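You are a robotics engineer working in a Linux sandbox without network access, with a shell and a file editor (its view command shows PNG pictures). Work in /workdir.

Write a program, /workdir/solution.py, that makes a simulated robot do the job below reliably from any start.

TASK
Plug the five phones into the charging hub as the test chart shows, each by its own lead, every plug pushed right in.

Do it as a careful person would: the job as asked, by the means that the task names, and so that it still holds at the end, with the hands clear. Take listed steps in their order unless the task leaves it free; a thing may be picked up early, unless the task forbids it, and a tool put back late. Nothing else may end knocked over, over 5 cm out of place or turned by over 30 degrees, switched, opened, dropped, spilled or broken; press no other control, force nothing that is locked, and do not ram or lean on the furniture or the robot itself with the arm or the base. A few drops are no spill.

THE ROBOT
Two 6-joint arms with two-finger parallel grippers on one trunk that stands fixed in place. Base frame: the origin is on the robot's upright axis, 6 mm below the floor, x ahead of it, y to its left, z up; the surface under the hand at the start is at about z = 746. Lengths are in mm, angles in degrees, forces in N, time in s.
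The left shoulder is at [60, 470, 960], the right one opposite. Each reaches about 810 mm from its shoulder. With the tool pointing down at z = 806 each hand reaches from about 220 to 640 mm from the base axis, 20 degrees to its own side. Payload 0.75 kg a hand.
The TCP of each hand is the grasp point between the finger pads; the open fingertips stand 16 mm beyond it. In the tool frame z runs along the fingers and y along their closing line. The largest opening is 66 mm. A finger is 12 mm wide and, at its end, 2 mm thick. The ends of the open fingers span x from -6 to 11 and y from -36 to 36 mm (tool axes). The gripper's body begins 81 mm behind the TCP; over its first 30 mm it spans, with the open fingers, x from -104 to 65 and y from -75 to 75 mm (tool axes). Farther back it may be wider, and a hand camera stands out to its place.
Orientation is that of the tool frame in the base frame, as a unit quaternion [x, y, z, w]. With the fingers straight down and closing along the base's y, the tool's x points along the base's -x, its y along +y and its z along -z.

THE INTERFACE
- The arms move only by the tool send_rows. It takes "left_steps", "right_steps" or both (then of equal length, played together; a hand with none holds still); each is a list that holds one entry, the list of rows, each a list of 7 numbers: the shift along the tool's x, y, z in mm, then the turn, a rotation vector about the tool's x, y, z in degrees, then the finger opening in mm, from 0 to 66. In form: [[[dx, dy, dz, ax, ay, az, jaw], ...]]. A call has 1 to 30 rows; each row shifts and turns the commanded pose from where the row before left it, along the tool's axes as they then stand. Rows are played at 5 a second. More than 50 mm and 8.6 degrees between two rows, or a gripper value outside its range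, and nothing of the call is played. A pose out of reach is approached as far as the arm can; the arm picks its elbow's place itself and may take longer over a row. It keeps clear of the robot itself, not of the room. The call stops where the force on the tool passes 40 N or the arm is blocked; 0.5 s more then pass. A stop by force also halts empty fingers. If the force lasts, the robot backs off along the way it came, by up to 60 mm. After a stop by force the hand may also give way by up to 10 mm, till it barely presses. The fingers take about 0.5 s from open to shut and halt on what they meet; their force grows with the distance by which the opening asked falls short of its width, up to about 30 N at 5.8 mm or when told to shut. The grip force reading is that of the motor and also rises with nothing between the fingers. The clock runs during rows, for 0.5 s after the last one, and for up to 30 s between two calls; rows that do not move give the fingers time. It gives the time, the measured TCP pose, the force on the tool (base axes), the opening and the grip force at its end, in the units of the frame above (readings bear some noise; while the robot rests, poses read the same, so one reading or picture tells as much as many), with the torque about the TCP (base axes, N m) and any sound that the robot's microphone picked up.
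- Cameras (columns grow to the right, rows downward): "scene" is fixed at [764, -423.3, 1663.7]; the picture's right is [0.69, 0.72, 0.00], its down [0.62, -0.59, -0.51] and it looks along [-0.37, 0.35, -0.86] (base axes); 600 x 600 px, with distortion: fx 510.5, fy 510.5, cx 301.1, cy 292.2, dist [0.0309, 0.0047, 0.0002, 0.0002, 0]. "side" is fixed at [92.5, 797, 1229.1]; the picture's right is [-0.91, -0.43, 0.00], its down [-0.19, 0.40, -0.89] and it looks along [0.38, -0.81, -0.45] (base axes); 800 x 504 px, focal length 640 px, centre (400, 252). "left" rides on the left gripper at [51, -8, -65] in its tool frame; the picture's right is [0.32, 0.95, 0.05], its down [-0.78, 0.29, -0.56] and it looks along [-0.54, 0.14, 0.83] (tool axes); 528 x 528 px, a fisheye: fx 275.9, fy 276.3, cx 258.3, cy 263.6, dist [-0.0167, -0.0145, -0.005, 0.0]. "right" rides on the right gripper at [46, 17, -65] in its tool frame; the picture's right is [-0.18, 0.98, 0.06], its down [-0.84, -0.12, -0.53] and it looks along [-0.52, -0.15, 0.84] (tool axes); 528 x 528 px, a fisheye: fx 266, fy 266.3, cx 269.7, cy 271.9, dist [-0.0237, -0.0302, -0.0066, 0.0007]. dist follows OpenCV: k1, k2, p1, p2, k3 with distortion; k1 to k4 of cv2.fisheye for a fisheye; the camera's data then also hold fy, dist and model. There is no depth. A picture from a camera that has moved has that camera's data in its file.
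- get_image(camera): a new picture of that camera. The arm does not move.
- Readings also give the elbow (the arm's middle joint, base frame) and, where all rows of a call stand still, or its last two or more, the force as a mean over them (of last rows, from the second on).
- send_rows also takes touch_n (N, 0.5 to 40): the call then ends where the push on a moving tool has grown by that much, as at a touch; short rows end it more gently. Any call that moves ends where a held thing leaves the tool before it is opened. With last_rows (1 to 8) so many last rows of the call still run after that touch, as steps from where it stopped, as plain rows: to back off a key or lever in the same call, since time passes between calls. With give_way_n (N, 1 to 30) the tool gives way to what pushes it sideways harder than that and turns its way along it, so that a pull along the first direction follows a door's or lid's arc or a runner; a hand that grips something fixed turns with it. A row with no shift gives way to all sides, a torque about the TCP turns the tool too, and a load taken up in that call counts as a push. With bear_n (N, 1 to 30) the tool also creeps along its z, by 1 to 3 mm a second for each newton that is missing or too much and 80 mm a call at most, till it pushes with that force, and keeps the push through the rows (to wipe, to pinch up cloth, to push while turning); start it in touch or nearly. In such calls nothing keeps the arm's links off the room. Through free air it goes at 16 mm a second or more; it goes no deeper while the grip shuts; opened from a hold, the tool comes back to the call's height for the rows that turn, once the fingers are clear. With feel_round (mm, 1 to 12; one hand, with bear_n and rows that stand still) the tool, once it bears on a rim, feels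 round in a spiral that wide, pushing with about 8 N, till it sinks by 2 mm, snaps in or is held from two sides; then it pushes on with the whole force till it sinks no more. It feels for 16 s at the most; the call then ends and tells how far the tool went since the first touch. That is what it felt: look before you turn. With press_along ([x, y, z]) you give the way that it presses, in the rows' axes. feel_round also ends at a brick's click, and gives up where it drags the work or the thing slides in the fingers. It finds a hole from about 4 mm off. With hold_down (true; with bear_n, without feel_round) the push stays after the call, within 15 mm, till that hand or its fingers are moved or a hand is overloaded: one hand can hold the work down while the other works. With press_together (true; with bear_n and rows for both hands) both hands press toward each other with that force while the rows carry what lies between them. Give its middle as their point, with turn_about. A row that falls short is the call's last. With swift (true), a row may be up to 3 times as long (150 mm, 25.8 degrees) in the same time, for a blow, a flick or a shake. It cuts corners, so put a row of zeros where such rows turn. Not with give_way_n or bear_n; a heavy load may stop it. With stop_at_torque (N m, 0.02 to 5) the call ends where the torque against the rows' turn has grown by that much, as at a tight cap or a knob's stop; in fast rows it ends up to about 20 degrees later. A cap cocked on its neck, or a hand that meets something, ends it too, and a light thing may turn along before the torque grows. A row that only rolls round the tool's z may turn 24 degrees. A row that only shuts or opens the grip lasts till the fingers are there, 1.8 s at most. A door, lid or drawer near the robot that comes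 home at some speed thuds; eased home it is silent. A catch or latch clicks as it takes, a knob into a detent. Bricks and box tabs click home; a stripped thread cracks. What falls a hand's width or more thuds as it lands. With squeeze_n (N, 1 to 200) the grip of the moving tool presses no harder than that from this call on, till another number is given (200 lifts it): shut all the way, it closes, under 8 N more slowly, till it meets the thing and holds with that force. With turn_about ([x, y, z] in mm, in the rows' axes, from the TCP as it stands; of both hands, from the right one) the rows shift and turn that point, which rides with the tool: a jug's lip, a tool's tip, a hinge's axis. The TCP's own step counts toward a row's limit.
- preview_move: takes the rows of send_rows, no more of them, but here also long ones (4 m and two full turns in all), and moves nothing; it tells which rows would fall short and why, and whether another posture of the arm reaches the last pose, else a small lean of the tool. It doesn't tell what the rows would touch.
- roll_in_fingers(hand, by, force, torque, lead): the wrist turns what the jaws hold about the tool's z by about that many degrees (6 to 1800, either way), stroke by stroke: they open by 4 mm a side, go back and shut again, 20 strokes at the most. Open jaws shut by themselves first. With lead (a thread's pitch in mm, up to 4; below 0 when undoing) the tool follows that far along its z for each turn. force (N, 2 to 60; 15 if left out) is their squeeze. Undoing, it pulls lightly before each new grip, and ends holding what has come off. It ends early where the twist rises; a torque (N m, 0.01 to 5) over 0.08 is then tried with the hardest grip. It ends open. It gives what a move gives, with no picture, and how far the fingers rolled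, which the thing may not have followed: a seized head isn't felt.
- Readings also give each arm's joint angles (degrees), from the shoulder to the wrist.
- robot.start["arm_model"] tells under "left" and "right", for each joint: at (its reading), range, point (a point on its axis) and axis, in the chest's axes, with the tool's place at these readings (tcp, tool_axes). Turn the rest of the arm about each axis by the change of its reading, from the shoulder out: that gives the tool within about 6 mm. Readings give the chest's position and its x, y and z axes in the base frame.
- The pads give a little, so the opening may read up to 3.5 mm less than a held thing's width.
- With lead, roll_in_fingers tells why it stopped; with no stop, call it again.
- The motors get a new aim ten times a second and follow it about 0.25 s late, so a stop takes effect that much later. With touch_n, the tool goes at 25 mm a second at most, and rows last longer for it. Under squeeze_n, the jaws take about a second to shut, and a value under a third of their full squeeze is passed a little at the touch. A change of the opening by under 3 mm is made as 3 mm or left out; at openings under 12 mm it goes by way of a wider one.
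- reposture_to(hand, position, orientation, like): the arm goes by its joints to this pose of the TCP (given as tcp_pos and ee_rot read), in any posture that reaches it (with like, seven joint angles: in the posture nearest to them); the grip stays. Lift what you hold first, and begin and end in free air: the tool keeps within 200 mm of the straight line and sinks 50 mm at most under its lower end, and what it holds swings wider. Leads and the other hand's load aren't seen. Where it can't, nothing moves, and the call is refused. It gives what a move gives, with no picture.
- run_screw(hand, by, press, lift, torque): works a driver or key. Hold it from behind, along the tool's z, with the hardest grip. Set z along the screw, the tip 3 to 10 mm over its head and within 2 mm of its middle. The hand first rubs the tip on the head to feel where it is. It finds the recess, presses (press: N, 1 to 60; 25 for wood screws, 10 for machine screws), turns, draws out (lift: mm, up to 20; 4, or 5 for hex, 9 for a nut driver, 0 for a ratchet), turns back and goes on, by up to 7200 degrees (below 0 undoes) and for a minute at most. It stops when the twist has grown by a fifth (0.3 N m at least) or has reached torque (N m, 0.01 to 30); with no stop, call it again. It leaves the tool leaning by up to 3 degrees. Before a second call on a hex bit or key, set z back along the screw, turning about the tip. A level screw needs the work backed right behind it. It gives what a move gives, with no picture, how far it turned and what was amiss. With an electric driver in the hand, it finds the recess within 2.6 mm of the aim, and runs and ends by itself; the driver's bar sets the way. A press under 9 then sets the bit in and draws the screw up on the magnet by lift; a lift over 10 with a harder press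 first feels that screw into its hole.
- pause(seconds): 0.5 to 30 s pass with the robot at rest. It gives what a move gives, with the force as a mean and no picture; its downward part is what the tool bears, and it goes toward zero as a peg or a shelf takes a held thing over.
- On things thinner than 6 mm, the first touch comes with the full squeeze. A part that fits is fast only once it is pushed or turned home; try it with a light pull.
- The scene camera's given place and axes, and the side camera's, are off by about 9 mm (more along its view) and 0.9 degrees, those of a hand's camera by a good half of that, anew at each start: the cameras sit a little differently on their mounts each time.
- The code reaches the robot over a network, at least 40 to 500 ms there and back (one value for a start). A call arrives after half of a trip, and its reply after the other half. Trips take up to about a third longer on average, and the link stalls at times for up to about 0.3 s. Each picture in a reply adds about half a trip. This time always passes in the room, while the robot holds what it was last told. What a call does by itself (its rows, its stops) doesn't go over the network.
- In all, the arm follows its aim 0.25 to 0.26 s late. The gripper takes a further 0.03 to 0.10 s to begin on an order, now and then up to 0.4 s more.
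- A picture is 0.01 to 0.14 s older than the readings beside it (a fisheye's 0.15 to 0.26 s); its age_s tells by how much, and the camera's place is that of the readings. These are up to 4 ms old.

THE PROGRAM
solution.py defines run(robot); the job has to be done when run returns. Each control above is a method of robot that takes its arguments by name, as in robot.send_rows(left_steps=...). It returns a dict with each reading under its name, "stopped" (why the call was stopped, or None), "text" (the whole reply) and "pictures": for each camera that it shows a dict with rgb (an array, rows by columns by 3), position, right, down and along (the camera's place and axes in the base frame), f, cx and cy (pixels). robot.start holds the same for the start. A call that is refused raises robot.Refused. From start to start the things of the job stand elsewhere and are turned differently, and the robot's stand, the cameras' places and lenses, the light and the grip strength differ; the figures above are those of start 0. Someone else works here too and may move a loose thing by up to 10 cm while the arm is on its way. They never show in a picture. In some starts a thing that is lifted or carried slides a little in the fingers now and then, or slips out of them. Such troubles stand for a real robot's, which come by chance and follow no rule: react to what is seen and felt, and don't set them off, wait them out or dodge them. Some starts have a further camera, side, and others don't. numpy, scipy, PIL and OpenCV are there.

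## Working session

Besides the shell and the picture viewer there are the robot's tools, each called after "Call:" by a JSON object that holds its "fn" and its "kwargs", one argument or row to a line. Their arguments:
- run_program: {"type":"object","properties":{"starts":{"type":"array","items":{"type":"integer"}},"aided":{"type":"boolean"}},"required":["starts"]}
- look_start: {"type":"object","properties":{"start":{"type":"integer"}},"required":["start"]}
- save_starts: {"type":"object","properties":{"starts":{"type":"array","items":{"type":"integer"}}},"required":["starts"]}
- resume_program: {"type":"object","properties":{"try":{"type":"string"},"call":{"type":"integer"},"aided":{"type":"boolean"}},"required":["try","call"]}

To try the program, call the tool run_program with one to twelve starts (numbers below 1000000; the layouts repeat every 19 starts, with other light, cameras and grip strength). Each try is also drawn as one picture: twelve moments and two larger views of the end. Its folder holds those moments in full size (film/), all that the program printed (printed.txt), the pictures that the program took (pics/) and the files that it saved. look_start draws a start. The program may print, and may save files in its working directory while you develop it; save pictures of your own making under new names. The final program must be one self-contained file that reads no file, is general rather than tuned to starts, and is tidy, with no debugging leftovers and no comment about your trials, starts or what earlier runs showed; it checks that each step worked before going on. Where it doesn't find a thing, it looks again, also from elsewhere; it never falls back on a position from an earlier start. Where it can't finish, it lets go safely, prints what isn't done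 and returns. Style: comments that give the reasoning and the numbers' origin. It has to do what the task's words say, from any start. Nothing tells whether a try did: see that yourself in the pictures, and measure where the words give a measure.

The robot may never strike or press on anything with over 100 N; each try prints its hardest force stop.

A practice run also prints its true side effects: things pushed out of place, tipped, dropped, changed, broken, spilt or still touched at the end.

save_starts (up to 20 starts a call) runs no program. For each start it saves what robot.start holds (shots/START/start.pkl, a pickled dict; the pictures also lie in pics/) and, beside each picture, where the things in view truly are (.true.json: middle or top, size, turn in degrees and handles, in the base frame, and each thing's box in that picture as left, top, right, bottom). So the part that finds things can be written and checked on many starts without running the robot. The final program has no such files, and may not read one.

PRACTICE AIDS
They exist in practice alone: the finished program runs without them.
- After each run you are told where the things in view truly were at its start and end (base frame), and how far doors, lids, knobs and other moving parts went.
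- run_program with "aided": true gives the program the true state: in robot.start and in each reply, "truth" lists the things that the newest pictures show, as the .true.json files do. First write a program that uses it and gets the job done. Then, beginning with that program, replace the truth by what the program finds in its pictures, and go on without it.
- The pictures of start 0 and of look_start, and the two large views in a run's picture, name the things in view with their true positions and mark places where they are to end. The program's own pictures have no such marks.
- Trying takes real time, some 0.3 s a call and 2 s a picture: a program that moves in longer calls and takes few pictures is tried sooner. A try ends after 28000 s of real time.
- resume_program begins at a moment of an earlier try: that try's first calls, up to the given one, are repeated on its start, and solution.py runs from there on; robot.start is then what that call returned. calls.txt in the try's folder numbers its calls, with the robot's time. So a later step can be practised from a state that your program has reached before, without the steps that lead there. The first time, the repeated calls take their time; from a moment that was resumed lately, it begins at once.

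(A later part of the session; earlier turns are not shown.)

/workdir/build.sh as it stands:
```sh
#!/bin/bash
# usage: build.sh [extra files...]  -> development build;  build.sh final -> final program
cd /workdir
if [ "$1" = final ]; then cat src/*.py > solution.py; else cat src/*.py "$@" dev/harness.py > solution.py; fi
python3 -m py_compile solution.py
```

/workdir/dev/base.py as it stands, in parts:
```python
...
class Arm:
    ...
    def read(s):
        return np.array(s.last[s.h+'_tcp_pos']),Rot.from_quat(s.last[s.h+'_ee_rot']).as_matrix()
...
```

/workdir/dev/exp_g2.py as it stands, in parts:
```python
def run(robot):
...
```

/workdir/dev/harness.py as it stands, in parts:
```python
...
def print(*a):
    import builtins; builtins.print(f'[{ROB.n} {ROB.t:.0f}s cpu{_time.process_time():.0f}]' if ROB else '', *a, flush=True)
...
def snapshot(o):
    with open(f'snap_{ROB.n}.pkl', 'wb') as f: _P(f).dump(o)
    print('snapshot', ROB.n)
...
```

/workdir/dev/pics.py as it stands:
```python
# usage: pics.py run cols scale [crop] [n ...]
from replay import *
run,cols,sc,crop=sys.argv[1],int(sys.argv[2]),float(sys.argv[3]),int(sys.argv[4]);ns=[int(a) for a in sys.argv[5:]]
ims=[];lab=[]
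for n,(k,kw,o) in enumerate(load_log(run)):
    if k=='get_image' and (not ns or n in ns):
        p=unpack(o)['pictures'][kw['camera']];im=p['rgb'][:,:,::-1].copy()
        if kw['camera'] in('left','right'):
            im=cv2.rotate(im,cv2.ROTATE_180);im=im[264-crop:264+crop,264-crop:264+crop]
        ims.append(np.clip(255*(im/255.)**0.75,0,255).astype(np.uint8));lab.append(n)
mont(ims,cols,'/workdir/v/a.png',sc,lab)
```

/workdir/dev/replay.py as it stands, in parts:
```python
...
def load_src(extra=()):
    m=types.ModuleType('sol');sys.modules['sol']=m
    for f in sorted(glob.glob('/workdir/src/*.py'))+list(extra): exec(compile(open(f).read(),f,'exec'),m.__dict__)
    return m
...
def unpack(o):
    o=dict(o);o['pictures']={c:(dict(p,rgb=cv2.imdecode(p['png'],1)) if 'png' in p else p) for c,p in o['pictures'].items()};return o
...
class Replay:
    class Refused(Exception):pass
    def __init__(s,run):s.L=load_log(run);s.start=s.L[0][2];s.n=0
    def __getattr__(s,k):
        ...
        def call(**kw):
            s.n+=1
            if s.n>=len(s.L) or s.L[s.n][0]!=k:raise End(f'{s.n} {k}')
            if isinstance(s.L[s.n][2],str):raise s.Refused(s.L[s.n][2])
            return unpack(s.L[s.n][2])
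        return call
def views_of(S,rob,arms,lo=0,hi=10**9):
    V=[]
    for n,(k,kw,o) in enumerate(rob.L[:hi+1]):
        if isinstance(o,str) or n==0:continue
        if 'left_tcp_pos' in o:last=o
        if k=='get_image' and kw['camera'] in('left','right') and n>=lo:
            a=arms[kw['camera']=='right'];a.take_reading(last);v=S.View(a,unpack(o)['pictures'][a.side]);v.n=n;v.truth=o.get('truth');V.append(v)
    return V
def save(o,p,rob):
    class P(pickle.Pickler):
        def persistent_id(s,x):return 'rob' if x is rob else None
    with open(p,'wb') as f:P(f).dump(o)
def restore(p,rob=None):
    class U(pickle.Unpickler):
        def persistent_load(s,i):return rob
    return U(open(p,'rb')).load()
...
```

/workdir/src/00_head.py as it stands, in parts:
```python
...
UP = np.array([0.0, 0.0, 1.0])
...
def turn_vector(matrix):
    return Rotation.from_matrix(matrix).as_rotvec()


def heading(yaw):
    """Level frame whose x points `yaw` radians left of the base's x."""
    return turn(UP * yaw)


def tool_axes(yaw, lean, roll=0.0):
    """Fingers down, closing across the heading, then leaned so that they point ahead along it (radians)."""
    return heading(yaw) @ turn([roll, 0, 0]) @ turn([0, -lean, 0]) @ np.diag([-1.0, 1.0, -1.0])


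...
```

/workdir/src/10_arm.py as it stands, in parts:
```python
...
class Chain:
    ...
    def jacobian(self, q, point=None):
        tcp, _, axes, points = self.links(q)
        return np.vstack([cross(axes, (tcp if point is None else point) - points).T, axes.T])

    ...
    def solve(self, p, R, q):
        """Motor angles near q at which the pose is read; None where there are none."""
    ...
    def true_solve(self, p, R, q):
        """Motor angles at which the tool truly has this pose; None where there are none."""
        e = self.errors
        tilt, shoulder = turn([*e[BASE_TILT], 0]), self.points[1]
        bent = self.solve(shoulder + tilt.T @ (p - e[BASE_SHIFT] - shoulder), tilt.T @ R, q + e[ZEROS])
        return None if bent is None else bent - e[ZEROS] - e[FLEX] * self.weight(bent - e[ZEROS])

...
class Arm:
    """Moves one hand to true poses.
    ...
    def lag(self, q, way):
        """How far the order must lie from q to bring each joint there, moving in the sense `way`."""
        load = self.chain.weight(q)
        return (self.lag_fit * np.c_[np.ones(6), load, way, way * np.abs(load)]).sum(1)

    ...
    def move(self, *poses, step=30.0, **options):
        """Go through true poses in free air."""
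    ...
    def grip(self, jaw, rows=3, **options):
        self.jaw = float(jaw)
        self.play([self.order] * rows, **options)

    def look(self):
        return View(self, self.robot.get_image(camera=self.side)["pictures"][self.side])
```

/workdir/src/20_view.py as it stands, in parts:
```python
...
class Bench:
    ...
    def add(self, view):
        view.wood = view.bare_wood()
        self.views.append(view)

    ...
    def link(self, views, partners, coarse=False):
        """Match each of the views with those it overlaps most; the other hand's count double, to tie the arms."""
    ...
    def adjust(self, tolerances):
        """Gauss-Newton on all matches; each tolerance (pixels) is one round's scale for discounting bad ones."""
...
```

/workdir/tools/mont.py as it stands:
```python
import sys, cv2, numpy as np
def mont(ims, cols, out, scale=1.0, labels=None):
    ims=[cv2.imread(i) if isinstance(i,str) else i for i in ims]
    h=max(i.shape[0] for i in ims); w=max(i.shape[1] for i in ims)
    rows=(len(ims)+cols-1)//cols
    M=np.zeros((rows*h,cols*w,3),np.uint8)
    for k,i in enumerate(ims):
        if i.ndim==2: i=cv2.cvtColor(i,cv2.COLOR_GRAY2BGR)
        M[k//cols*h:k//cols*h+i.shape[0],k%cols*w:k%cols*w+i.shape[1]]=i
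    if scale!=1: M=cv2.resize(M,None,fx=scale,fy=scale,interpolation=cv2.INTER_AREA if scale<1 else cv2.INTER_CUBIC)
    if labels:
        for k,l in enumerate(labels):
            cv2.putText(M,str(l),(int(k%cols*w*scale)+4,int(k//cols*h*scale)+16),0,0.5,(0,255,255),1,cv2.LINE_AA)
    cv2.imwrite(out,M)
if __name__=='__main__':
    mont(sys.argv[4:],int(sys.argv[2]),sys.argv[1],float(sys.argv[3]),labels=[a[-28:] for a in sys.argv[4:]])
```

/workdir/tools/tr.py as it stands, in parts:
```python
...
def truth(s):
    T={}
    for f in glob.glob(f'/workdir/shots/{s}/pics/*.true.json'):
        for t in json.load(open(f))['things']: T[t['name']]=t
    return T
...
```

Call:
{"fn": "resume_program", "kwargs": {
  "try": "008_start7",
  "call": 122,
  "aided": true
}}

```text
start 7: the program ran to its end; ended at 197 s after 27 calls; force stops 0; side effects: the hand isn't clear of tr red lead a; picture: runs/012_start7/film.png
truly, at the start (base frame, mm): red test lead middle [337.0, 349.0, 735.0]; wide red plug middle [421.0, 450.0, 738.0], turned -57.0 degrees; slim red plug middle [443.0, 414.0, 737.0], turned -57.0 degrees; white test lead middle [403.0, 443.0, 737.0]; wide white plug middle [523.0, 405.0, 738.0], turned -117.0 degrees; slim white plug middle [503.0, 368.0, 737.0], turned -117.0 degrees; blue test lead middle [369.0, -238.0, 735.0]; wide blue plug middle [398.0, -129.0, 738.0], turned -49.0 degrees; slim blue plug middle [472.0, -139.0, 737.0], turned -27.0 degrees; yellow test lead middle [432.0, 526.0, 735.0]; wide yellow plug middle [551.0, 482.0, 738.0], turned -102.0 degrees; slim yellow plug middle [540.0, 465.0, 737.0], turned -120.0 degrees; grey test lead middle [571.0, -255.0, 735.0]; wide grey plug middle [709.0, -285.0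, 738.0], turned -122.0 degrees; slim grey plug middle [653.0, -337.0, 737.0], turned -92.0 degrees; purple phone middle [574.0, -1.0, 802.0], turned -86.0 degrees
truly, at the end (base frame, mm): red test lead middle [330.0, 279.0, 740.0]; wide red plug middle [410.0, 184.0, 759.0], turned -81.0 degrees; slim red plug middle [439.0, 371.0, 737.0], turned -51.0 degrees; white test lead middle [392.0, 322.0, 737.0]; wide white plug middle [498.0, 409.0, 738.0], turned -64.0 degrees; slim white plug middle [502.0, 358.0, 737.0], turned -62.0 degrees; blue test lead middle [369.0, -238.0, 735.0]; wide blue plug middle [398.0, -129.0, 738.0], turned -49.0 degrees; yellow test lead middle [432.0, 526.0, 735.0]; wide yellow plug middle [551.0, 482.0, 738.0], turned -102.0 degrees; slim yellow plug middle [540.0, 465.0, 737.0], turned -120.0 degrees; grey test lead middle [571.0, -255.0, 735.0]; wide grey plug middle [709.0, -285.0, 738.0], turned -122.0 degrees; slim grey plug middle [653.0, -337.0, 737.0], turned -92.0 degrees; black phone middle [563.0, 168.0, 802.0], turned -86.0 degrees; pink phone middle [558.0, 252.0, 802.0], turned -86.0 degrees
CRASH );L.look();Rr.look()
    ~~~~~~^^^^^^^^^^^^^^^^^^^^^^^
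  File "solution.py", line 254, in play
    raise Trouble(f"the {self.side} arm was stopped ({why})")
sol.Trouble: the left arm was stopped (stopped in row 4 (left hand): the held thing left the tool; the commanded pose is now the measured one)
```

```bash
cd /workdir && uniq runs/012_start7/out.txt | cut -c1-260 | head -50
```

```text
[7 184s cpu1] [ 2.35 -0.33  0.14]
[10 185s cpu1] 3 [ 2.95 -0.32  0.17] [-0.03 -0.02  0.24] [-6.52  1.72 -2.44] [-21.75  -0.19  -0.32] 89 -86.0 [-0.04 -0.04  0.12 -0.22 -0.18  0.34]
[13 187s cpu1] 6 [ 2.95 -0.43  0.18] [ 0.13 -0.05 -0.02] [-9.31  3.87 -4.39] [-21.75  -0.19  -0.32] 89 -86.0 [-0.08 -0.06  0.19 -0.3  -0.27  0.28]
[16 189s cpu1] 9 [ 4.5  -0.49  0.71] [ 0.18 -0.28 -0.17] [-11.9    4.49  -4.99] [-20.75  -0.26   0.68] 88 -86.0 [-0.13 -0.09  0.26 -0.35 -0.37  0.35]
[19 190s cpu1] 12 [ 5.01 -0.55  1.13] [ 0.41 -0.33 -0.31] [-17.92   7.41  -4.52] [-19.75  -0.32   0.68] 87 -86.0 [-0.21 -0.09  0.26 -0.11 -0.49  0.18]
[22 192s cpu1] 15 [ 5.72 -0.7   1.53] [ 0.45 -0.29 -0.3 ] [-22.97   9.53  -5.29] [-19.75  -0.32   0.68] 86 -86.0 [-0.33 -0.08  0.3   0.07 -0.7   0.18]
[25 194s cpu1] 18 [ 6.71 -1.44  2.67] [ 0.31 -0.36  0.  ] [-28.57  12.31  -4.45] [-18.82  -1.38   1.68] 84 -85.0 [-0.45 -0.05  0.37  0.13 -0.97  0.3 ]
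[26 196s cpu1]    ROBOT: ['stopped in row 4 (left hand): the held thing left the tool; the commanded pose is now the measured one']
[27 197s cpu1] Traceback (most recent call last):
  File "solution.py", line 709, in run
    try: _run(ROB)
         ~~~~^^^^^
  File "solution.py", line 661, in run
    L.play([(o+L.order)/2,o,o,o]);L.look();Rr.look()
    ~~~~~~^^^^^^^^^^^^^^^^^^^^^^^
  File "solution.py", line 254, in play
    raise Trouble(f"the {self.side} arm was stopped ({why})")
sol.Trouble: the left arm was stopped (stopped in row 4 (left hand): the held thing left the tool; the commanded pose is now the measured one)
```

```bash
cd /workdir && python3 dev/pics.py 012_start7 4 2.6 55 10 16 19 25 9 15 18 24; cat > dev/t7.py <<'E'
from replay import *
S=load_src()
S.print=lambda *a:0
rob=Replay('012_start7')
S.restore=lambda p:restore(p,rob)
exec(open('/workdir/dev/exp_g2.py').read(),S.__dict__)
D=[]
op=S.Arm.play
def play(L,*a,**k):
    op(L,*a,**k)
    if L.side=='left':
        o=L.reply;J=L.chain.jacobian(L.q);tau=-(J[:3].T@L.force/1000+J[3:].T@np.array(o['left_torque']))
        print(np.degrees(L.order-L.q),tau,L.width,o['left_finger_force'],o['left_torque']);D.append((L.order-L.q,tau))
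S.Arm.play=play
try:S.run(rob)
except BaseException as e:print(e)
D=np.array(D)
for j in range(6):print(np.polyfit(D[:,0,j],D[:,1,j],1))
E
cd dev; python3 t7.py
```

```text
[-0.09 -1.3  -0.07  0.89 -0.41 -0.74] [-0.05 -0.88 -0.36 -0.14  0.12 -0.04] 15.4 25.1 [0.01, 0.03, 0.05]
[-0.02  0.14 -0.23  1.08 -0.25 -1.11] [ 0.14 -0.05 -1.   -0.18 -0.43 -0.02] 15.4 25.2 [0.01, -0.04, 0.03]
[-0.19  0.22 -0.17  0.58 -0.53 -0.39] [ 0.14 -0.31 -1.5  -0.23 -0.49  0.02] 15.4 24.6 [-0.05, -0.03, -0.05]
[-0.4   0.15 -0.15  0.34 -0.85 -0.22] [-0.37  0.18 -2.23 -0.47 -0.79 -0.03] 15.4 24.7 [-0.01, -0.05, 0.03]
[-0.65 -0.64 -0.14 -0.73 -0.5   0.17] [-1.4  -2.17 -2.86 -0.86 -0.02 -0.03] 15.4 25.1 [0.01, 0.22, 0.05]
'function' object is not subscriptable
[134.34   0.33]
[50.69 -0.39]
[114.44  -1.28]
[23.5  -0.55]
[55.11  0.17]
[ 0.03 -0.02]
```

View /workdir/v/a.png

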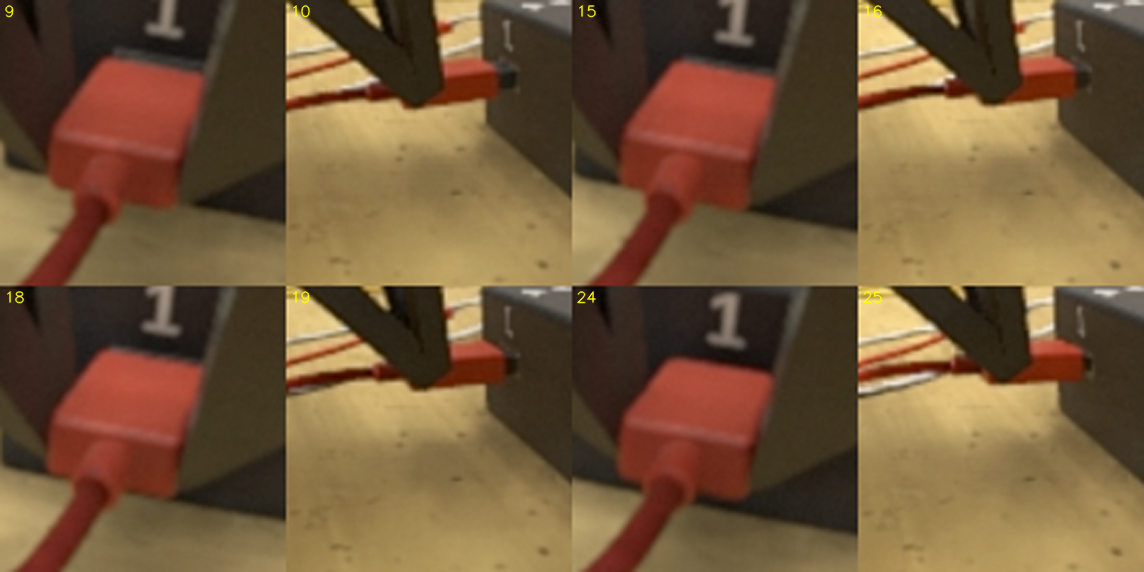

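```bash
cd /workdir/dev && python3 - <<'E'
import re
s=open('replay.py').read()
s=s.replace("s.start=s.L[0][2];s.n=0","s.start=s.L[0][2];s.n=0;s.truth={t['name']:t for t in s.start.get('truth') or []}")
s=s.replace("            return unpack(s.L[s.n][2])","            for t in s.L[s.n][2].get('truth') or []:s.truth[t['name']]=t\n            return unpack(s.L[s.n][2])")
open('replay.py','w').write(s)
E
python3 t7.py
```

```text
[-0.09 -1.3  -0.07  0.89 -0.41 -0.74] [-0.05 -0.88 -0.36 -0.14  0.12 -0.04] 15.4 25.1 [0.01, 0.03, 0.05]
[-0.02  0.14 -0.23  1.08 -0.25 -1.11] [ 0.14 -0.05 -1.   -0.18 -0.43 -0.02] 15.4 25.2 [0.01, -0.04, 0.03]
[-0.19  0.22 -0.17  0.58 -0.53 -0.39] [ 0.14 -0.31 -1.5  -0.23 -0.49  0.02] 15.4 24.6 [-0.05, -0.03, -0.05]
[-0.4   0.15 -0.15  0.34 -0.85 -0.22] [-0.37  0.18 -2.23 -0.47 -0.79 -0.03] 15.4 24.7 [-0.01, -0.05, 0.03]
[-0.65 -0.64 -0.14 -0.73 -0.5   0.17] [-1.4  -2.17 -2.86 -0.86 -0.02 -0.03] 15.4 25.1 [0.01, 0.22, 0.05]
[-1.26 -0.94 -0.81 -1.23 -0.38  0.24] [-1.44 -3.72 -4.78 -1.39 -0.31 -0.13] 15.4 25.1 [0.01, 0.33, 0.17]
[-1.67 -1.32 -1.32 -1.35 -0.23  0.17] [-2.06 -4.3  -5.7  -1.65 -0.24 -0.13] 15.4 25.1 [-0.05, 0.32, 0.14]
[-2.43 -1.54 -2.05 -1.66 -0.31  0.13] [-3.02 -5.25 -8.08 -2.17 -0.61 -0.05] 15.4 25.1 [0.0, 0.37, 0.08]
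[-3.01 -1.81 -2.57 -2.28 -0.4   0.42] [ -3.81  -6.44 -10.18  -2.76  -0.84  -0.12] 15.7 25.2 [-0.03, 0.39, 0.14]
[-3.69 -2.04 -2.96 -3.03 -0.7   0.49] [ -4.54  -7.07 -12.24  -3.38  -1.27  -0.21] 15.7 25.6 [-0.05, 0.41, 0.24]
the left arm was stopped (stopped in row 4 (left hand): the held thing left the tool; the commanded pose is now the measured one)
[72.9   0.07]
[167.01  -0.35]
[207.89  -1.09]
[45.64 -0.74]
[60.43 -0.01]
[-5.31 -0.08]
```

```bash
cd /workdir && cat > dev/exp_g3.py <<'E'
def run(robot):
    arms,bench,P,T=restore('/workdir/runs/008_start7/snap_14.pkl')
    L,A=arms;port=P[4];lean=np.radians(30);port.yaw=np.radians(3.63)
    R=tool_axes(port.yaw,lean);Z=port.axes
    tip=np.array([-2,0,16.]);A.jaw=0
    def rel():return (A.p+A.R@tip-port.centre)@Z
    def to(x,step=2):A.move((port.centre+Z@x-R@tip,R),step=step)
    A.move((A.p+[-20,-120,30],A.R));to([-40,20,0],30);to([-5,20,0],10);to([3,20,0])
    K=np.array([73,167,208,46,60,20.]);rng=np.random.default_rng(0)
    base=A.order.copy();D=[]
    J=A.chain.jacobian(A.q,A.p+A.R@tip)
    for k in range(70):
        F=rng.uniform(3,16);f=Z@np.r_[F,rng.uniform(-.3,.3,2)*F];m=rng.normal(size=3)*.1
        o=base+(J[:3].T@f/1000+J[3:].T@m)/K
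        A.play([(o+A.order)/2]+[o]*10)
        Jt=A.chain.jacobian(A.q);tau=-(Jt[:3].T@A.force/1000+Jt[3:].T@np.array(A.reply['right_torque']))
        D.append((A.order,A.q,tau));print(f@Z,rel(),A.force@Z)
    np.save('D.npy',D);print(A.reply['text'])
E
./build.sh dev/exp_g3.py
```

```text
(no output)
```

Call:
{"fn": "resume_program", "kwargs": {
  "try": "008_start7",
  "call": 122,
  "aided": true
}}

```text
start 7: the program ran to its end; ended at 385 s after 74 calls; force stops 0; side effects: tr red lead a is still touched; picture: runs/013_start7/film.png
truly, at the start (base frame, mm): red test lead middle [337.0, 349.0, 735.0]; wide red plug middle [421.0, 450.0, 738.0], turned -57.0 degrees; slim red plug middle [443.0, 414.0, 737.0], turned -57.0 degrees; white test lead middle [403.0, 443.0, 737.0]; wide white plug middle [523.0, 405.0, 738.0], turned -117.0 degrees; slim white plug middle [503.0, 368.0, 737.0], turned -117.0 degrees; blue test lead middle [369.0, -238.0, 735.0]; wide blue plug middle [398.0, -129.0, 738.0], turned -49.0 degrees; slim blue plug middle [472.0, -139.0, 737.0], turned -27.0 degrees; yellow test lead middle [432.0, 526.0, 735.0]; wide yellow plug middle [551.0, 482.0, 738.0], turned -102.0 degrees; slim yellow plug middle [540.0, 465.0, 737.0], turned -120.0 degrees; grey test lead middle [571.0, -255.0, 735.0]; wide grey plug middle [709.0, -285.0, 738.0], turned -122.0 degrees; slim grey plug middle [653.0, -337.0, 737.0], turned -92.0 degrees; purple phone middle [574.0, -1.0, 802.0], turned -86.0 degrees
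truly, at the end (base frame, mm): red test lead middle [324.0, 288.0, 739.0]; wide red plug middle [388.0, 185.0, 756.0], turned -86.0 degrees; slim red plug middle [438.0, 373.0, 737.0], turned -51.0 degrees; white test lead middle [391.0, 328.0, 737.0]; wide white plug middle [503.0, 409.0, 738.0], turned -67.0 degrees; slim white plug middle [502.0, 358.0, 737.0], turned -63.0 degrees; blue test lead middle [369.0, -238.0, 735.0]; wide blue plug middle [398.0, -129.0, 738.0], turned -49.0 degrees; slim blue plug middle [472.0, -139.0, 737.0], turned -27.0 degrees; yellow test lead middle [432.0, 526.0, 735.0]; wide yellow plug middle [551.0, 482.0, 738.0], turned -102.0 degrees; slim yellow plug middle [540.0, 465.0, 737.0], turned -120.0 degrees; grey test lead middle [571.0, -255.0, 735.0]; wide grey plug middle [709.0, -285.0, 738.0], turned -122.0 degrees; slim grey plug middle [653.0, -337.0, 737.0], turned -92.0 degrees; purple phone middle [574.0, -1.0, 802.0], turned -86.0 degrees
```

```bash
cd /workdir && uniq runs/013_start7/out.txt | cut -c1-160 | sed -n '1,14p;66,100p'; python3 -c "
import numpy as np
np.set_printoptions(suppress=True,precision=2,linewidth=200)
D=np.load('runs/013_start7/D.npy');e=D[:,0]-D[:,1];t=D[:,2]
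A=np.c_[e,np.ones(len(e))];x=np.linalg.lstsq(A,t,rcond=None)[0];print(x.T,(A@x-t).std(0),np.degrees(e.std(0)),t.std(0))
for j in range(6):c=np.polyfit(e[:,j],t[:,j],1);print(c,(np.polyval(c,e[:,j])-t[:,j]).std())
"
```

```text
[5 189s cpu0] [11.28 -1.56 -3.11] [-0.14 22.1   0.56] [-18.94  -5.47   7.29]
[6 192s cpu0] [10.89  1.5   0.28] [-0.15 22.07  0.55] [-18.91  -7.59   3.49]
[7 195s cpu0] [14.15 -3.96  1.95] [-0.16 22.06  0.45] [-19.61   3.14  -1.5 ]
[8 198s cpu0] [ 6.9  -0.32 -1.95] [-0.15 22.06  0.55] [-14.15  -4.82   6.96]
[9 201s cpu0] [11.   -0.77  3.28] [-0.15 22.07  0.55] [-18.78  -4.3   -0.84]
[10 203s cpu0] [11.95 -0.8  -2.62] [-0.14 22.06  0.55] [-19.39  -6.05   6.54]
[11 206s cpu0] [9.32 2.18 2.43] [-0.14 22.19  0.46] [-17.87  -8.1    2.33]
[12 209s cpu1] [10.73 -1.04 -0.7 ] [-0.14 22.07  0.55] [-16.71  -1.97   4.4 ]
[13 212s cpu1] [4.09 0.82 0.7 ] [-0.25 21.99  0.64] [-12.07  -6.88   3.69]
[14 215s cpu1] [ 7.37 -1.55 -0.22] [-0.25 22.06  0.64] [-12.79  -2.6    2.09]
[15 218s cpu1] [ 8.26 -1.49 -2.03] [-0.25 22.08  0.55] [-13.13  -1.84   4.56]
[16 220s cpu1] [ 5.59  1.48 -0.45] [-0.15 22.07  0.55] [-12.71  -6.64   5.7 ]
[17 223s cpu1] [ 8.72  2.38 -0.  ] [-0.15 22.08  0.55] [-15.34  -7.95   6.65]
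[18 226s cpu1] [15.34 -0.37  2.37] [-0.15 22.16  0.35] [-21.53  -4.38   0.81]
[70 374s cpu1] [14.87  2.88 -2.86] [-0.04 22.27  0.23] [-20.    -7.2    5.32]
[71 376s cpu1] [ 8.16 -1.46  2.14] [-0.04 22.17  0.23] [-16.77  -3.25   2.71]
[72 379s cpu1] [15.88 -2.24  3.15] [-0.14 22.26  0.13] [-20.83   0.79  -3.57]
[73 382s cpu1] [12.31  3.55  0.55] [-0.03 22.27  0.23] [-17.37  -6.48   1.73]
[74 385s cpu1] [14.55  1.15 -1.25] [-0.02 22.28  0.14] [-21.06  -3.74   3.68]
[74 385s cpu1] time_s: 385.0
left_tcp_pos: [381.2, 184.7, 770.9]
left_ee_rot: [-0.038, 0.964, 0.017, 0.263]
left_wrist_force: [-1.7, 1.6, 1.2]
left_mean force: [-1.13, 1.82, 1.5]
left_torque: [0.08, 0.0, 0.01]
left_width: 15.4
left_finger_force: 25.2
left_joint angles: [53.3, 29.7, 0.0, 116.1, -58.3, 30.8, 108.2]
left_elbow: [180.1, 309.1, 1191.0]
right_tcp_pos: [430.4, -13.0, 773.3]
right_ee_rot: [-0.022, 0.964, 0.001, 0.266]
right_wrist_force: [-20.4, -5.7, 4.9]
right_mean force: [-20.78, -5.07, 3.68]
right_torque: [-0.14, 0.27, -0.11]
right_width: 0.0
right_finger_force: 17.5
right_joint angles: [59.4, 51.4, 0.0, 69.9, -36.1, 47.3, 79.1]
right_elbow: [198.1, -236.1, 1100.9]
right joints allow a turn about the tool's z of: [90.0, -250.0]
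chest position: [-0.3, -0.1, 959.9]
chest axes: [[1.0, 0.0, 0.0005], [0.0, 1.0, 0.0001], [-0.0005, -0.0001, 1.0]]
[[ 71.12  32.41 -31.66   6.7  -28.79  41.13  -1.19]
 [-17.42 139.    74.36  90.46 -14.44 -32.6    2.38]
 [-11.91  31.2  113.65  60.91  52.38 -39.87   0.25]
 [ 10.48  16.78  12.99  22.98   2.55   7.69  -0.1 ]
 [-11.03 -31.83  61.75   9.31  52.74 -22.14  -0.42]
 [ -0.98  -1.89  -0.87   3.68   0.78   3.91   0.03]] [0.4  0.9  0.54 0.09 0.2  0.04] [1.51 0.42 0.31 0.71 0.39 0.23] [2.01 2.15 1.56 0.66 0.6  0.04]
[73.62 -0.33] 0.5094034654749281
[248.62  -0.21] 1.1213410551164817
[258.36  -0.27] 0.720097164074613
[52.29 -0.01] 0.13041877159765783
[79.26 -0.29] 0.27068624452665885
[ 3.82 -0.03] 0.03910539258494701
```

```bash
cd /workdir && python3 -c "import matplotlib; print(matplotlib.__version__)"; cat > tools/plot.py <<'E'
import cv2,numpy as np
def scat(x,y,title='',line=False,size=300,cols=None):
    im=np.full((size,size,3),255,np.uint8);x=np.asarray(x,float);y=np.asarray(y,float)
    X=lambda v:(20+(v-x.min())/(np.ptp(x)+1e-9)*(size-30));Y=lambda v:(size-20-(v-y.min())/(np.ptp(y)+1e-9)*(size-40))
    cv2.line(im,(int(X(0)),0),(int(X(0)),size),(200,200,200));cv2.line(im,(0,int(Y(0))),(size,int(Y(0))),(200,200,200))
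    P=np.c_[X(x),Y(y)].astype(np.int32)
    if line:cv2.polylines(im,[P],False,(220,180,180),1,cv2.LINE_AA)
    for i,p in enumerate(P):cv2.circle(im,tuple(int(a) for a in p),2,(0,0,200) if cols is None else cols[i],-1)
    cv2.putText(im,f'{title} x{x.min():.2f}..{x.max():.2f} y{y.min():.2f}..{y.max():.2f}',(2,12),0,.4,(0,0,0),1,cv2.LINE_AA)
    return im
E
cd dev; python3 -c "
from replay import *;from plot import *
D=np.load('../runs/013_start7/D.npy');e=np.degrees(D[:,0]-D[:,1]);t=D[:,2]
mont([scat(e[:,j],t[:,j],str(j),True) for j in range(6)],3,'../v/a.png')
"
```

```text
Traceback (most recent call last):
  File "<string>", line 1, in <module>
    import matplotlib; print(matplotlib.__version__)
    ^^^^^^^^^^^^^^^^^
ModuleNotFoundError: No module named 'matplotlib'
```

View /workdir/v/a.png

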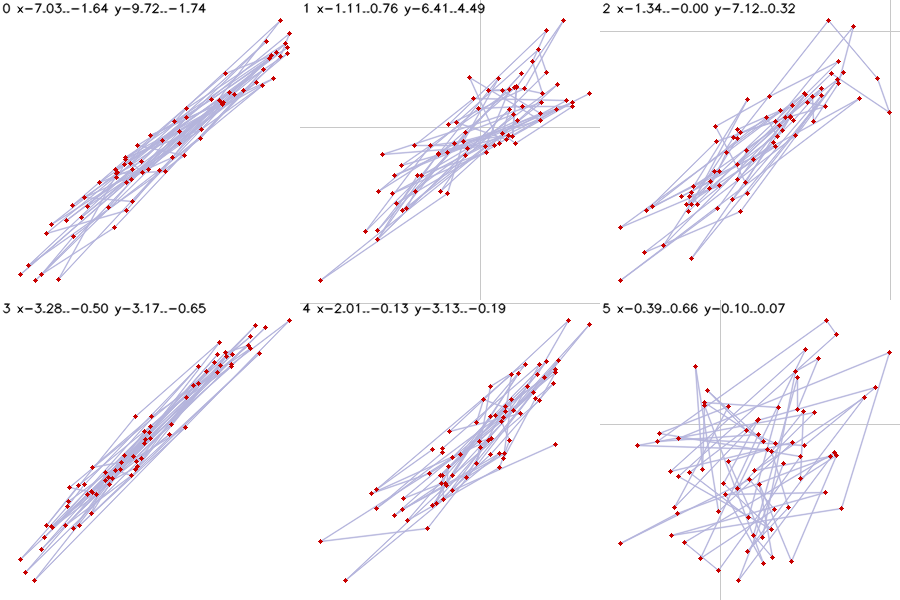

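```bash
cd /workdir/dev; python3 -c "
from replay import *;from plot import *
D=np.load('../runs/013_start7/D.npy');e=np.degrees(D[:,0]-D[:,1]);t=D[:,2]
de=np.diff(e,axis=0);dq=np.degrees(np.diff(D[:,1],axis=0));e=e[1:];t=t[1:];ims=[];R=[]
for j in range(5):
    A=np.c_[e[:,j],np.ones(len(e)),np.sign(de[:,j]),de[:,j]];x=np.linalg.lstsq(A,t[:,j],rcond=None)[0];r=t[:,j]-A@x;print(x*[57.3,1,1,57.3],r.std(),np.corrcoef(r[1:],r[:-1])[0,1]);R.append(r)
    ims.append(scat(de[:,j],t[:,j]-A[:,:2]@x[:2],str(j)))
print(np.corrcoef(R))
mont(ims,3,'../v/a.png')
"
```

```text
[80.62  0.16 -0.22 -0.94] 0.4744066059473557 -0.028863101875483858
[294.89  -0.16  -0.01 -35.86] 1.0768257347981929 0.01314709615690681
[241.54  -0.47  -0.07  27.47] 0.7176045705475764 0.17099133445994763
[52.47 -0.    0.   -0.35] 0.13088928403193364 0.38817742430646834
[ 82.45  -0.24   0.13 -13.28] 0.24350776976027982 0.329715035429476
[[ 1.   -0.52 -0.46 -0.06 -0.34]
 [-0.52  1.    0.54  0.19  0.15]
 [-0.46  0.54  1.    0.13  0.2 ]
 [-0.06  0.19  0.13  1.    0.34]
 [-0.34  0.15  0.2   0.34  1.  ]]
```

View /workdir/v/a.png

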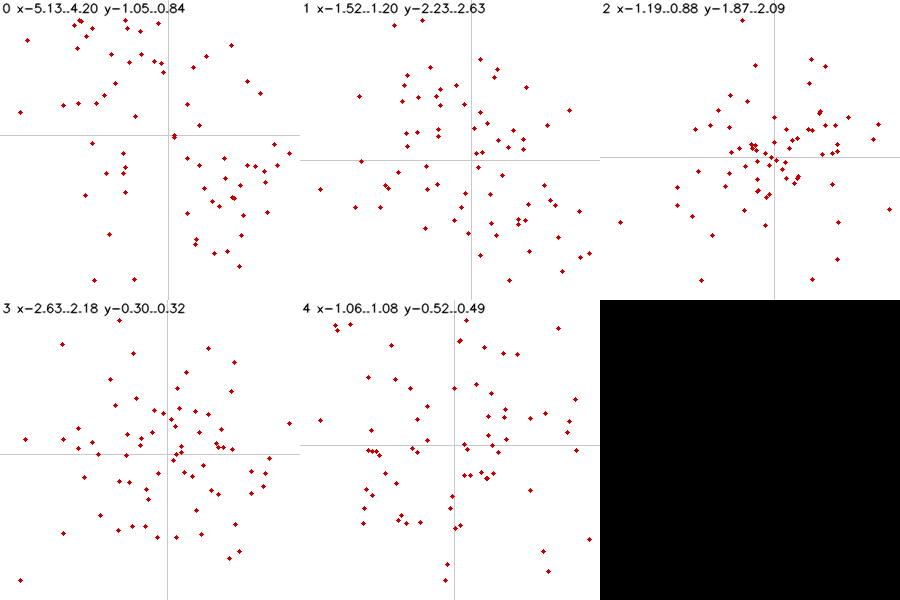

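```bash
cd /workdir/dev; python3 -c "
from replay import *;from plot import *
S=load_src();arms,bench,P,T=restore('/workdir/runs/008_start7/snap_14.pkl');ch=arms[1].chain
D=np.load('../runs/013_start7/D.npy');e=np.degrees(D[:,0]-D[:,1]);t=D[:,2]
de=np.diff(e,axis=0);e=e[1:];t=t[1:];R=[]
for j in range(5):
    A=np.c_[e[:,j],np.ones(len(e)),de];x=np.linalg.lstsq(A,t[:,j],rcond=None)[0];r=t[:,j]-A@x;print(x[0]*57.3,x[1:]/x[0],r.std()/x[0])
K=np.array([78,280,260,52,80,20.])
r=t/K-np.radians(e);r-=r.mean(0);J=ch.jacobian(D[5,1]);c=r@J.T;c[:,3:]*=57.3
print(c.std(0),np.degrees(r.std(0)));print(np.corrcoef(c.T))
w=np.linalg.solve((J*np.array([1e-3]*3+[1]*3)[:,None]).T,(r*K).T).T;print(w.std(0),np.corrcoef(w.T))
"
```

```text
80.40339699636706 [ 0.1  -0.11 -0.04  0.84 -0.1  -0.63  0.15] 0.25264311582028404
275.89289556029917 [-0.03  0.03 -0.   -0.7   0.2   0.32  0.01] 0.15711422298034472
246.59160905863484 [-0.09  0.04  0.33 -0.97  0.11  0.39 -0.03] 0.13244301209141773
53.14239507552293 [ 0.03  0.14  0.33 -0.27 -0.31  0.17  0.08] 0.12702633954081433
86.47504195328004 [-0.11  0.02  0.26 -0.51 -0.02  0.11 -0.11] 0.1506366496287869
[2.61 3.63 2.93 0.33 0.23 0.54] [0.38 0.23 0.16 0.14 0.18 0.22]
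[[ 1.   -0.86 -0.54 -0.41  0.37 -0.88]
 [-0.86  1.    0.84  0.77 -0.75  0.92]
 [-0.54  0.84  1.    0.84 -0.88  0.65]
 [-0.41  0.77  0.84  1.   -0.78  0.5 ]
 [ 0.37 -0.75 -0.88 -0.78  1.   -0.63]
 [-0.88  0.92  0.65  0.5  -0.63  1.  ]]
[2.4  3.7  2.19 0.69 0.45 0.39] [[ 1.    0.9  -0.5  -0.85  0.73 -0.87]
 [ 0.9   1.   -0.19 -0.95  0.83 -0.93]
 [-0.5  -0.19  1.    0.13  0.08  0.19]
 [-0.85 -0.95  0.13  1.   -0.87  0.98]
 [ 0.73  0.83  0.08 -0.87  1.   -0.81]
 [-0.87 -0.93  0.19  0.98 -0.81  1.  ]]
```

```bash
cd /workdir/dev; cat > t8.py <<'E'
from replay import *
S=load_src();run=sys.argv[1]
rob=Replay(run);arms,bench,P,T=restore('/workdir/runs/008_start7/snap_14.pkl',rob)
V=[v for v in views_of(S,rob,arms) if v.side=='left']
port=P[0];port.yaw=np.radians(3.63);Z=port.axes;R=S.tool_axes(port.yaw,np.radians(30));tip=np.array([-0.3,0,15.9])+25*R.T@Z[:,0]
b=[(v.tcp+v.tool@tip-port.centre)@Z for v in V]
for v in V:bench.add(v);bench.link([v],5)
print(bench.adjust([3,1,.5,.3,.3]))
for v,x in zip(V,b):print(v.n,x,(v.tcp+v.tool@tip-port.centre)@Z,np.degrees(v.slack))
E
python3 t8.py 012_start7
```

```text
0.11313966255802163
4 [-2.44  2.25 -0.44] [-2.43  1.75 -0.61] [-0.    0.06 -0.07 -0.01 -0.03  0.01]
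9 [ 3.17 -0.22 -0.01] [ 2.96 -0.66  0.11] [ 0.04  0.   -0.04  0.03  0.03 -0.  ]
12 [ 3.24 -0.34  0.26] [ 3.05 -0.66  0.19] [ 0.02  0.02 -0.03 -0.    0.    0.02]
15 [ 4.67 -0.52  0.76] [ 4.56 -0.64  0.92] [-0.01 -0.03  0.01 -0.02  0.    0.  ]
18 [ 5.27 -0.7   1.17] [ 5.04 -0.71  1.42] [-0.   -0.05  0.04  0.01  0.01 -0.01]
21 [ 5.93 -0.92  1.83] [ 5.73 -0.94  1.98] [-0.   -0.04  0.03 -0.01  0.01 -0.01]
24 [ 6.87 -1.32  2.42] [ 6.8  -1.27  2.97] [-0.02 -0.1   0.05  0.    0.02 -0.03]
```

```bash
cd /workdir && cat > dev/exp_g2.py <<'E'
def run(robot):
    arms,bench,P,T=restore('/workdir/runs/008_start7/snap_14.pkl')
    L,Rr=arms;port=P[0];lean=np.radians(30);port.yaw=np.radians(3.63)
    R=tool_axes(port.yaw,lean);Z=port.axes
    tip=np.array([-0.3,0,15.9])+25*R.T@Z[:,0]
    def rel():return (L.p+L.R@tip-port.centre)@Z
    def to(x,step=2):L.move((port.centre+Z@x-R@tip,R),step=step)
    o=port.centre+Z@[-35,-90,25];Ro=tool_axes(np.radians(85),np.radians(35));Rr.move((o,Ro))
    for k in range(5):
        to([-14,0,0],5);to([-3,0,0]);L.play([L.order]*4);f0=L.force@Z;print(f0);L.look();Rr.look();to([1,0,0]);to([4,0,0]);print(rel())
        if rel()[0]>1.6:break
    K=np.array([78,270,250,52,80,20.])
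    fix=np.zeros(3);m=np.zeros(3);x0=rel()
    for F in list(range(2,25,2))+[24,24,24,16,8,0]:
        x=rel();x[1:]=x0[1:]
        qt=L.chain.true_solve(port.centre+Z@x-R@tip,R,L.q)
        J=L.chain.jacobian(L.q,L.p+L.R@tip)
        fix+=1.5*(x-rel())
        way=np.sign(np.linalg.solve(J,np.r_[Z[:,0],0,0,0]))
        o=qt+L.lag(qt,way)+J[:3].T@(Z@(fix+[F,0,0]))/1000/K
        L.play([(o+L.order)/2,o,o,o,o]);L.look();Rr.look()
        t=robot.truth['wide red plug']
        print(F,rel(),np.degrees(turn_vector(L.R@R.T)@Z),L.force@Z-f0,(np.array(t['centre'])-port.centre)@Z,t['tilt'],t['yaw'],fix)
    snapshot((arms,bench,P,T))
    L.grip(28);L.look();Rr.look();print(rel(),(np.array(robot.truth['wide red plug']['centre'])-port.centre)@Z)
    L.move((L.p+UP*50,L.R));L.look();Rr.look();print(rel(),(np.array(robot.truth['wide red plug']['centre'])-port.centre)@Z)
    snapshot((arms,bench,P,T))
E
./build.sh dev/exp_g2.py
```

```text
(no output)
```

Call:
{"fn": "resume_program", "kwargs": {
  "try": "008_start7",
  "call": 122,
  "aided": true
}}

```text
start 7: the program ran to its end; ended at 255 s after 89 calls; force stops 0; side effects: none; picture: runs/014_start7/film.png
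truly, at the start (base frame, mm): red test lead middle [337.0, 349.0, 735.0]; wide red plug middle [421.0, 450.0, 738.0], turned -57.0 degrees; slim red plug middle [443.0, 414.0, 737.0], turned -57.0 degrees; white test lead middle [403.0, 443.0, 737.0]; wide white plug middle [523.0, 405.0, 738.0], turned -117.0 degrees; slim white plug middle [503.0, 368.0, 737.0], turned -117.0 degrees; blue test lead middle [369.0, -238.0, 735.0]; wide blue plug middle [398.0, -129.0, 738.0], turned -49.0 degrees; slim blue plug middle [472.0, -139.0, 737.0], turned -27.0 degrees; yellow test lead middle [432.0, 526.0, 735.0]; wide yellow plug middle [551.0, 482.0, 738.0], turned -102.0 degrees; slim yellow plug middle [540.0, 465.0, 737.0], turned -120.0 degrees; grey test lead middle [571.0, -255.0, 735.0]; wide grey plug middle [709.0, -285.0, 738.0], turned -122.0 degrees; slim grey plug middle [653.0, -337.0, 737.0], turned -92.0 degrees; purple phone middle [574.0, -1.0, 802.0], turned -86.0 degrees
truly, at the end (base frame, mm): red test lead middle [330.0, 282.0, 740.0]; wide red plug middle [413.0, 185.0, 758.0], turned -86.0 degrees; slim red plug middle [438.0, 372.0, 737.0], turned -51.0 degrees; white test lead middle [390.0, 325.0, 737.0]; wide white plug middle [498.0, 409.0, 738.0], turned -65.0 degrees; slim white plug middle [502.0, 358.0, 737.0], turned -62.0 degrees; blue test lead middle [369.0, -238.0, 735.0]; yellow test lead middle [432.0, 526.0, 735.0]; wide yellow plug middle [551.0, 482.0, 738.0], turned -102.0 degrees; slim yellow plug middle [540.0, 465.0, 737.0], turned -120.0 degrees; grey test lead middle [571.0, -255.0, 735.0]; wide grey plug middle [709.0, -285.0, 738.0], turned -122.0 degrees; slim grey plug middle [653.0, -337.0, 737.0],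 turned -92.0 degrees; black phone middle [563.0, 168.0, 802.0], turned -86.0 degrees; pink phone middle [558.0, 252.0, 802.0], turned -86.0 degrees; green phone middle [569.0, 83.0, 802.0], turned -86.0 degrees
```

```bash
cd /workdir && uniq runs/014_start7/out.txt | cut -c1-260 | head -50
```

```text
[4 182s cpu0] [-1.72  2.54  1.18]
[8 186s cpu0] [ 1.57  0.28 -0.59]
[11 192s cpu0] [-2.24  2.43  1.07]
[15 195s cpu1] [ 0.89 -0.91 -0.39]
[18 201s cpu1] [-2.02  2.57  1.21]
[22 204s cpu1] [ 1.07 -0.95 -0.34]
[25 210s cpu1] [-2.42  2.67  0.97]
[29 214s cpu1] [ 2.59 -0.59 -0.44]
[32 215s cpu1] 2 [ 2.93 -0.36 -0.6 ] [-0.02  0.15  0.18] [-5.08  0.15  2.06] [-21.75  -0.19  -0.32] 90 -86.0 [0. 0. 0.]
[35 217s cpu1] 4 [ 3.03 -0.36 -0.7 ] [ 0.13  0.15 -0.04] [-6.02  0.68  1.81] [-21.75  -0.19  -0.32] 90 -86.0 [ 0.   -0.34  0.25]
[38 219s cpu1] 6 [ 4.25 -0.4  -0.41] [ 0.01  0.   -0.11] [-6.47 -0.32  1.02] [-20.75  -0.26  -0.32] 90 -86.0 [ 0.   -0.69  0.64]
[41 222s cpu1] 8 [ 4.16 -0.4  -0.45] [ 0.24  0.06 -0.37] [-7.54  1.18 -1.13] [-20.75  -0.26  -0.32] 90 -87.0 [ 0.   -0.98  0.6 ]
[44 224s cpu1] 10 [ 4.36 -0.43 -0.47] [ 0.2   0.1  -0.38] [-8.9   0.13  0.37] [-20.75  -0.26  -0.32] 90 -87.0 [ 0.   -1.26  0.62]
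[47 226s cpu1] 12 [ 6.79 -0.3  -0.61] [ 0.05 -0.18 -0.54] [-9.17  0.14 -2.16] [-18.75  -0.38  -0.32] 90 -87.0 [ 0.   -1.5   0.67]
[48 228s cpu1]    ROBOT: ['heard: snap']
[50 228s cpu1] 14 [ 8.63 -0.3  -0.55] [ 0.19 -0.05 -0.53] [-12.25   1.67  -1.74] [-15.76  -0.57  -0.32] 90 -87.0 [ 0.   -1.93  0.93]
[53 230s cpu1] 16 [ 9.73 -0.34 -0.27] [ 0.18  0.03 -0.57] [-13.72   1.6   -2.69] [-15.76  -0.57  -0.32] 90 -87.0 [ 0.   -2.37  1.09]
[56 232s cpu1] 18 [ 9.81 -0.46 -0.42] [-0.05  0.14 -0.33] [-17.98   2.28  -0.29] [-15.76  -0.57  -0.32] 90 -86.0 [ 0.   -2.75  0.84]
[59 234s cpu1] 20 [10.01 -0.56 -0.38] [-0.05  0.05 -0.34] [-21.96   2.4   -0.39] [-15.76  -0.57  -0.32] 90 -86.0 [ 0.   -2.95  0.81]
[62 236s cpu1] 22 [10.01 -0.56 -0.48] [-0.05  0.06 -0.34] [-23.13   2.34   0.34] [-15.76  -0.57  -0.32] 90 -86.0 [ 0.   -2.98  0.72]
[65 238s cpu1] 24 [10.01 -0.61 -0.48] [-0.    0.06 -0.43] [-23.85   3.05  -0.82] [-15.76  -0.57  -0.32] 90 -86.0 [ 0.   -3.02  0.78]
[68 240s cpu2] 24 [10.01 -0.61 -0.48] [-0.    0.06 -0.43] [-24.27   2.47  -1.41] [-15.76  -0.57  -0.32] 90 -86.0 [ 0.   -2.99  0.84]
[71 242s cpu2] 24 [10.02 -0.56 -0.48] [ 0.    0.06 -0.37] [-23.72   2.73  -1.65] [-15.76  -0.57  -0.32] 90 -86.0 [ 0.   -2.96  0.89]
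[74 244s cpu2] 24 [10.03 -0.56 -0.48] [ 0.02  0.06 -0.36] [-23.38   2.65  -1.7 ] [-15.76  -0.57  -0.32] 90 -86.0 [ 0.   -3.    0.95]
[77 246s cpu2] 16 [10.02 -0.45 -0.38] [-0.01  0.04 -0.33] [-18.31   2.85   0.36] [-15.76  -0.57  -0.32] 90 -86.0 [ 0.   -3.05  1.02]
[80 248s cpu2] 8 [ 9.93 -0.43 -0.3 ] [ 0.05  0.09 -0.31] [-9.45  2.65  0.64] [-15.76  -0.57  -0.32] 90 -86.0 [ 0.   -3.26  0.93]
[83 251s cpu2] 0 [ 9.94 -0.33 -0.3 ] [ 0.06  0.09 -0.3 ] [-2.31  4.37  2.98] [-15.76  -0.57  -0.32] 90 -86.0 [ 0.   -3.5   0.71]
[83 251s cpu2] snapshot 83
[86 252s cpu2] [ 9.62 -6.02  0.78] [-15.76  -0.57  -0.32]
[89 254s cpu2] [10.26 -4.16 50.47] [-15.76  -0.57  -0.32]
[89 254s cpu2] snapshot 89
```

```bash
cd /workdir && cat > dev/exp_g2.py <<'E'
def run(robot):
    arms,bench,P,T=restore('/workdir/runs/014_start7/snap_89.pkl')
    L,Rr=arms;port=P[6];lean=np.radians(35);port.yaw=np.radians(3.63);N='slim red plug'
    t={'centre':[438,372,737.],'yaw':-51};yaw=np.radians(t['yaw']+90);c=np.array(t['centre'])
    R=tool_axes(yaw,lean)
    low=min((R@np.array([x,0,16.]))[2] for x in(6,-3))
    p=c-R@np.array([2,0,12.0])-heading(yaw)[:,0]*1;p[2]=bench.z-low+0.0
    L.jaw=26
    L.move((p+UP*60,R));L.move((p,R),step=10);L.grip(0,5);print(L.width);L.move((p+UP*90,R),step=15)
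    R=tool_axes(port.yaw,lean);Z=port.axes
    L.move((port.centre+Z@[-70,0,15],R));L.look()
    inhand=(np.array(robot.truth[N]['centre'])-L.p)@L.R;print(inhand,robot.truth[N]);inhand[1]=0
    tip=inhand+22*R.T@Z[:,0]
    def rel():return (L.p+L.R@tip-port.centre)@Z
    def to(x,step=2):L.move((port.centre+Z@x-R@tip,R),step=step)
    o=port.centre+Z@[-35,-120,25];Ro=tool_axes(np.radians(75),np.radians(45));Rr.move((Rr.p+UP*70,Rr.R),(o,Ro))
    rng=np.random.default_rng(1)
    for k in range(15):
        y,z=rng.normal(size=2)*.6*(k>0)
        to([-14,y,z],5);to([-3,y,z]);L.play([L.order]*4);f0=L.force@Z;a=rel()
        if k==0:L.look();Rr.look()
        to([1,y,z]);b=rel();to([4,y,z]);print(a,b,rel())
        if rel()[0]-b[0]>1.0:break
    K=np.array([78,270,250,52,80,20.])
    fix=np.zeros(3);m=np.zeros(3);x0=rel()
    for F in list(range(2,21,2))+[8,0]:
        x=rel();x[1:]=x0[1:]
        qt=L.chain.true_solve(port.centre+Z@x-R@tip,R,L.q)
        J=L.chain.jacobian(L.q,L.p+L.R@tip)
        fix+=1.5*(x-rel())
        way=np.sign(np.linalg.solve(J,np.r_[Z[:,0],0,0,0]))
        o=qt+L.lag(qt,way)+J[:3].T@(Z@(fix+[F,0,0]))/1000/K
        if F==0:o=L.q+L.lag(L.q,way*0)
        L.play([(o+L.order)/2,o,o,o,o]);L.look();Rr.look()
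        t=robot.truth[N]
        print(F,rel(),np.degrees(turn_vector(L.R@R.T)@Z),L.force@Z-f0,(np.array(t['centre'])-port.centre)@Z,t['tilt'],t['yaw'],fix,robot.truth['black phone']['centre'])
    snapshot((arms,bench,P,T))
    L.grip(28);L.look();Rr.look();print(rel(),(np.array(robot.truth[N]['centre'])-port.centre)@Z)
    L.move((L.p+UP*50,L.R));L.look();Rr.look();print(rel(),(np.array(robot.truth[N]['centre'])-port.centre)@Z)
    snapshot((arms,bench,P,T))
E
./build.sh dev/exp_g2.py
```

```text
(no output)
```

Call:
{"fn": "resume_program", "kwargs": {
  "try": "014_start7",
  "call": 211,
  "aided": true
}}

```text
start 7: the program ran to its end; ended at 267 s after 6 calls; force stops 0; side effects: tr red lead c is still touched; picture: runs/015_start7/film.png
truly, at the start (base frame, mm): red test lead middle [337.0, 349.0, 735.0]; wide red plug middle [421.0, 450.0, 738.0], turned -57.0 degrees; slim red plug middle [443.0, 414.0, 737.0], turned -57.0 degrees; white test lead middle [403.0, 443.0, 737.0]; wide white plug middle [523.0, 405.0, 738.0], turned -117.0 degrees; slim white plug middle [503.0, 368.0, 737.0], turned -117.0 degrees; blue test lead middle [369.0, -238.0, 735.0]; wide blue plug middle [398.0, -129.0, 738.0], turned -49.0 degrees; slim blue plug middle [472.0, -139.0, 737.0], turned -27.0 degrees; yellow test lead middle [432.0, 526.0, 735.0]; wide yellow plug middle [551.0, 482.0, 738.0], turned -102.0 degrees; slim yellow plug middle [540.0, 465.0, 737.0], turned -120.0 degrees; grey test lead middle [571.0, -255.0, 735.0]; wide grey plug middle [709.0, -285.0, 738.0], turned -122.0 degrees; slim grey plug middle [653.0, -337.0, 737.0], turned -92.0 degrees; purple phone middle [574.0, -1.0, 802.0], turned -86.0 degrees
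truly, at the end (base frame, mm): red test lead middle [337.0, 242.0, 756.0]; wide red plug middle [413.0, 185.0, 758.0], turned -86.0 degrees; slim red plug middle [430.0, 175.0, 801.0], turned -84.0 degrees; white test lead middle [394.0, 310.0, 740.0]; wide white plug middle [491.0, 405.0, 738.0], turned -54.0 degrees; slim white plug middle [502.0, 358.0, 737.0], turned -59.0 degrees; blue test lead middle [369.0, -238.0, 735.0]; yellow test lead middle [432.0, 526.0, 735.0]; wide yellow plug middle [551.0, 482.0, 738.0], turned -102.0 degrees; slim yellow plug middle [540.0, 465.0, 737.0], turned -120.0 degrees; grey test lead middle [571.0, -255.0, 735.0]; wide grey plug middle [709.0, -285.0, 738.0], turned -122.0 degrees; slim grey plug middle [653.0, -337.0, 737.0], turned -92.0 degrees; black phone middle [563.0, 168.0, 802.0], turned -86.0 degrees; pink phone middle [558.0, 252.0, 802.0], turned -86.0 degrees; green phone middle [569.0, 83.0, 802.0], turned -86.0 degrees
CRASH ^^^^^^^^^^
  File "solution.py", line 299, in move
    self.play(orders + orders[-1:], **options)
    ~~~~~~~~~^^^^^^^^^^^^^^^^^^^^^^^^^^^^^^^^^
  File "solution.py", line 254, in play
    raise Trouble(f"the {self.side} arm was stopped ({why})")
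sol.Trouble: the left arm was stopped (out of reach)
```

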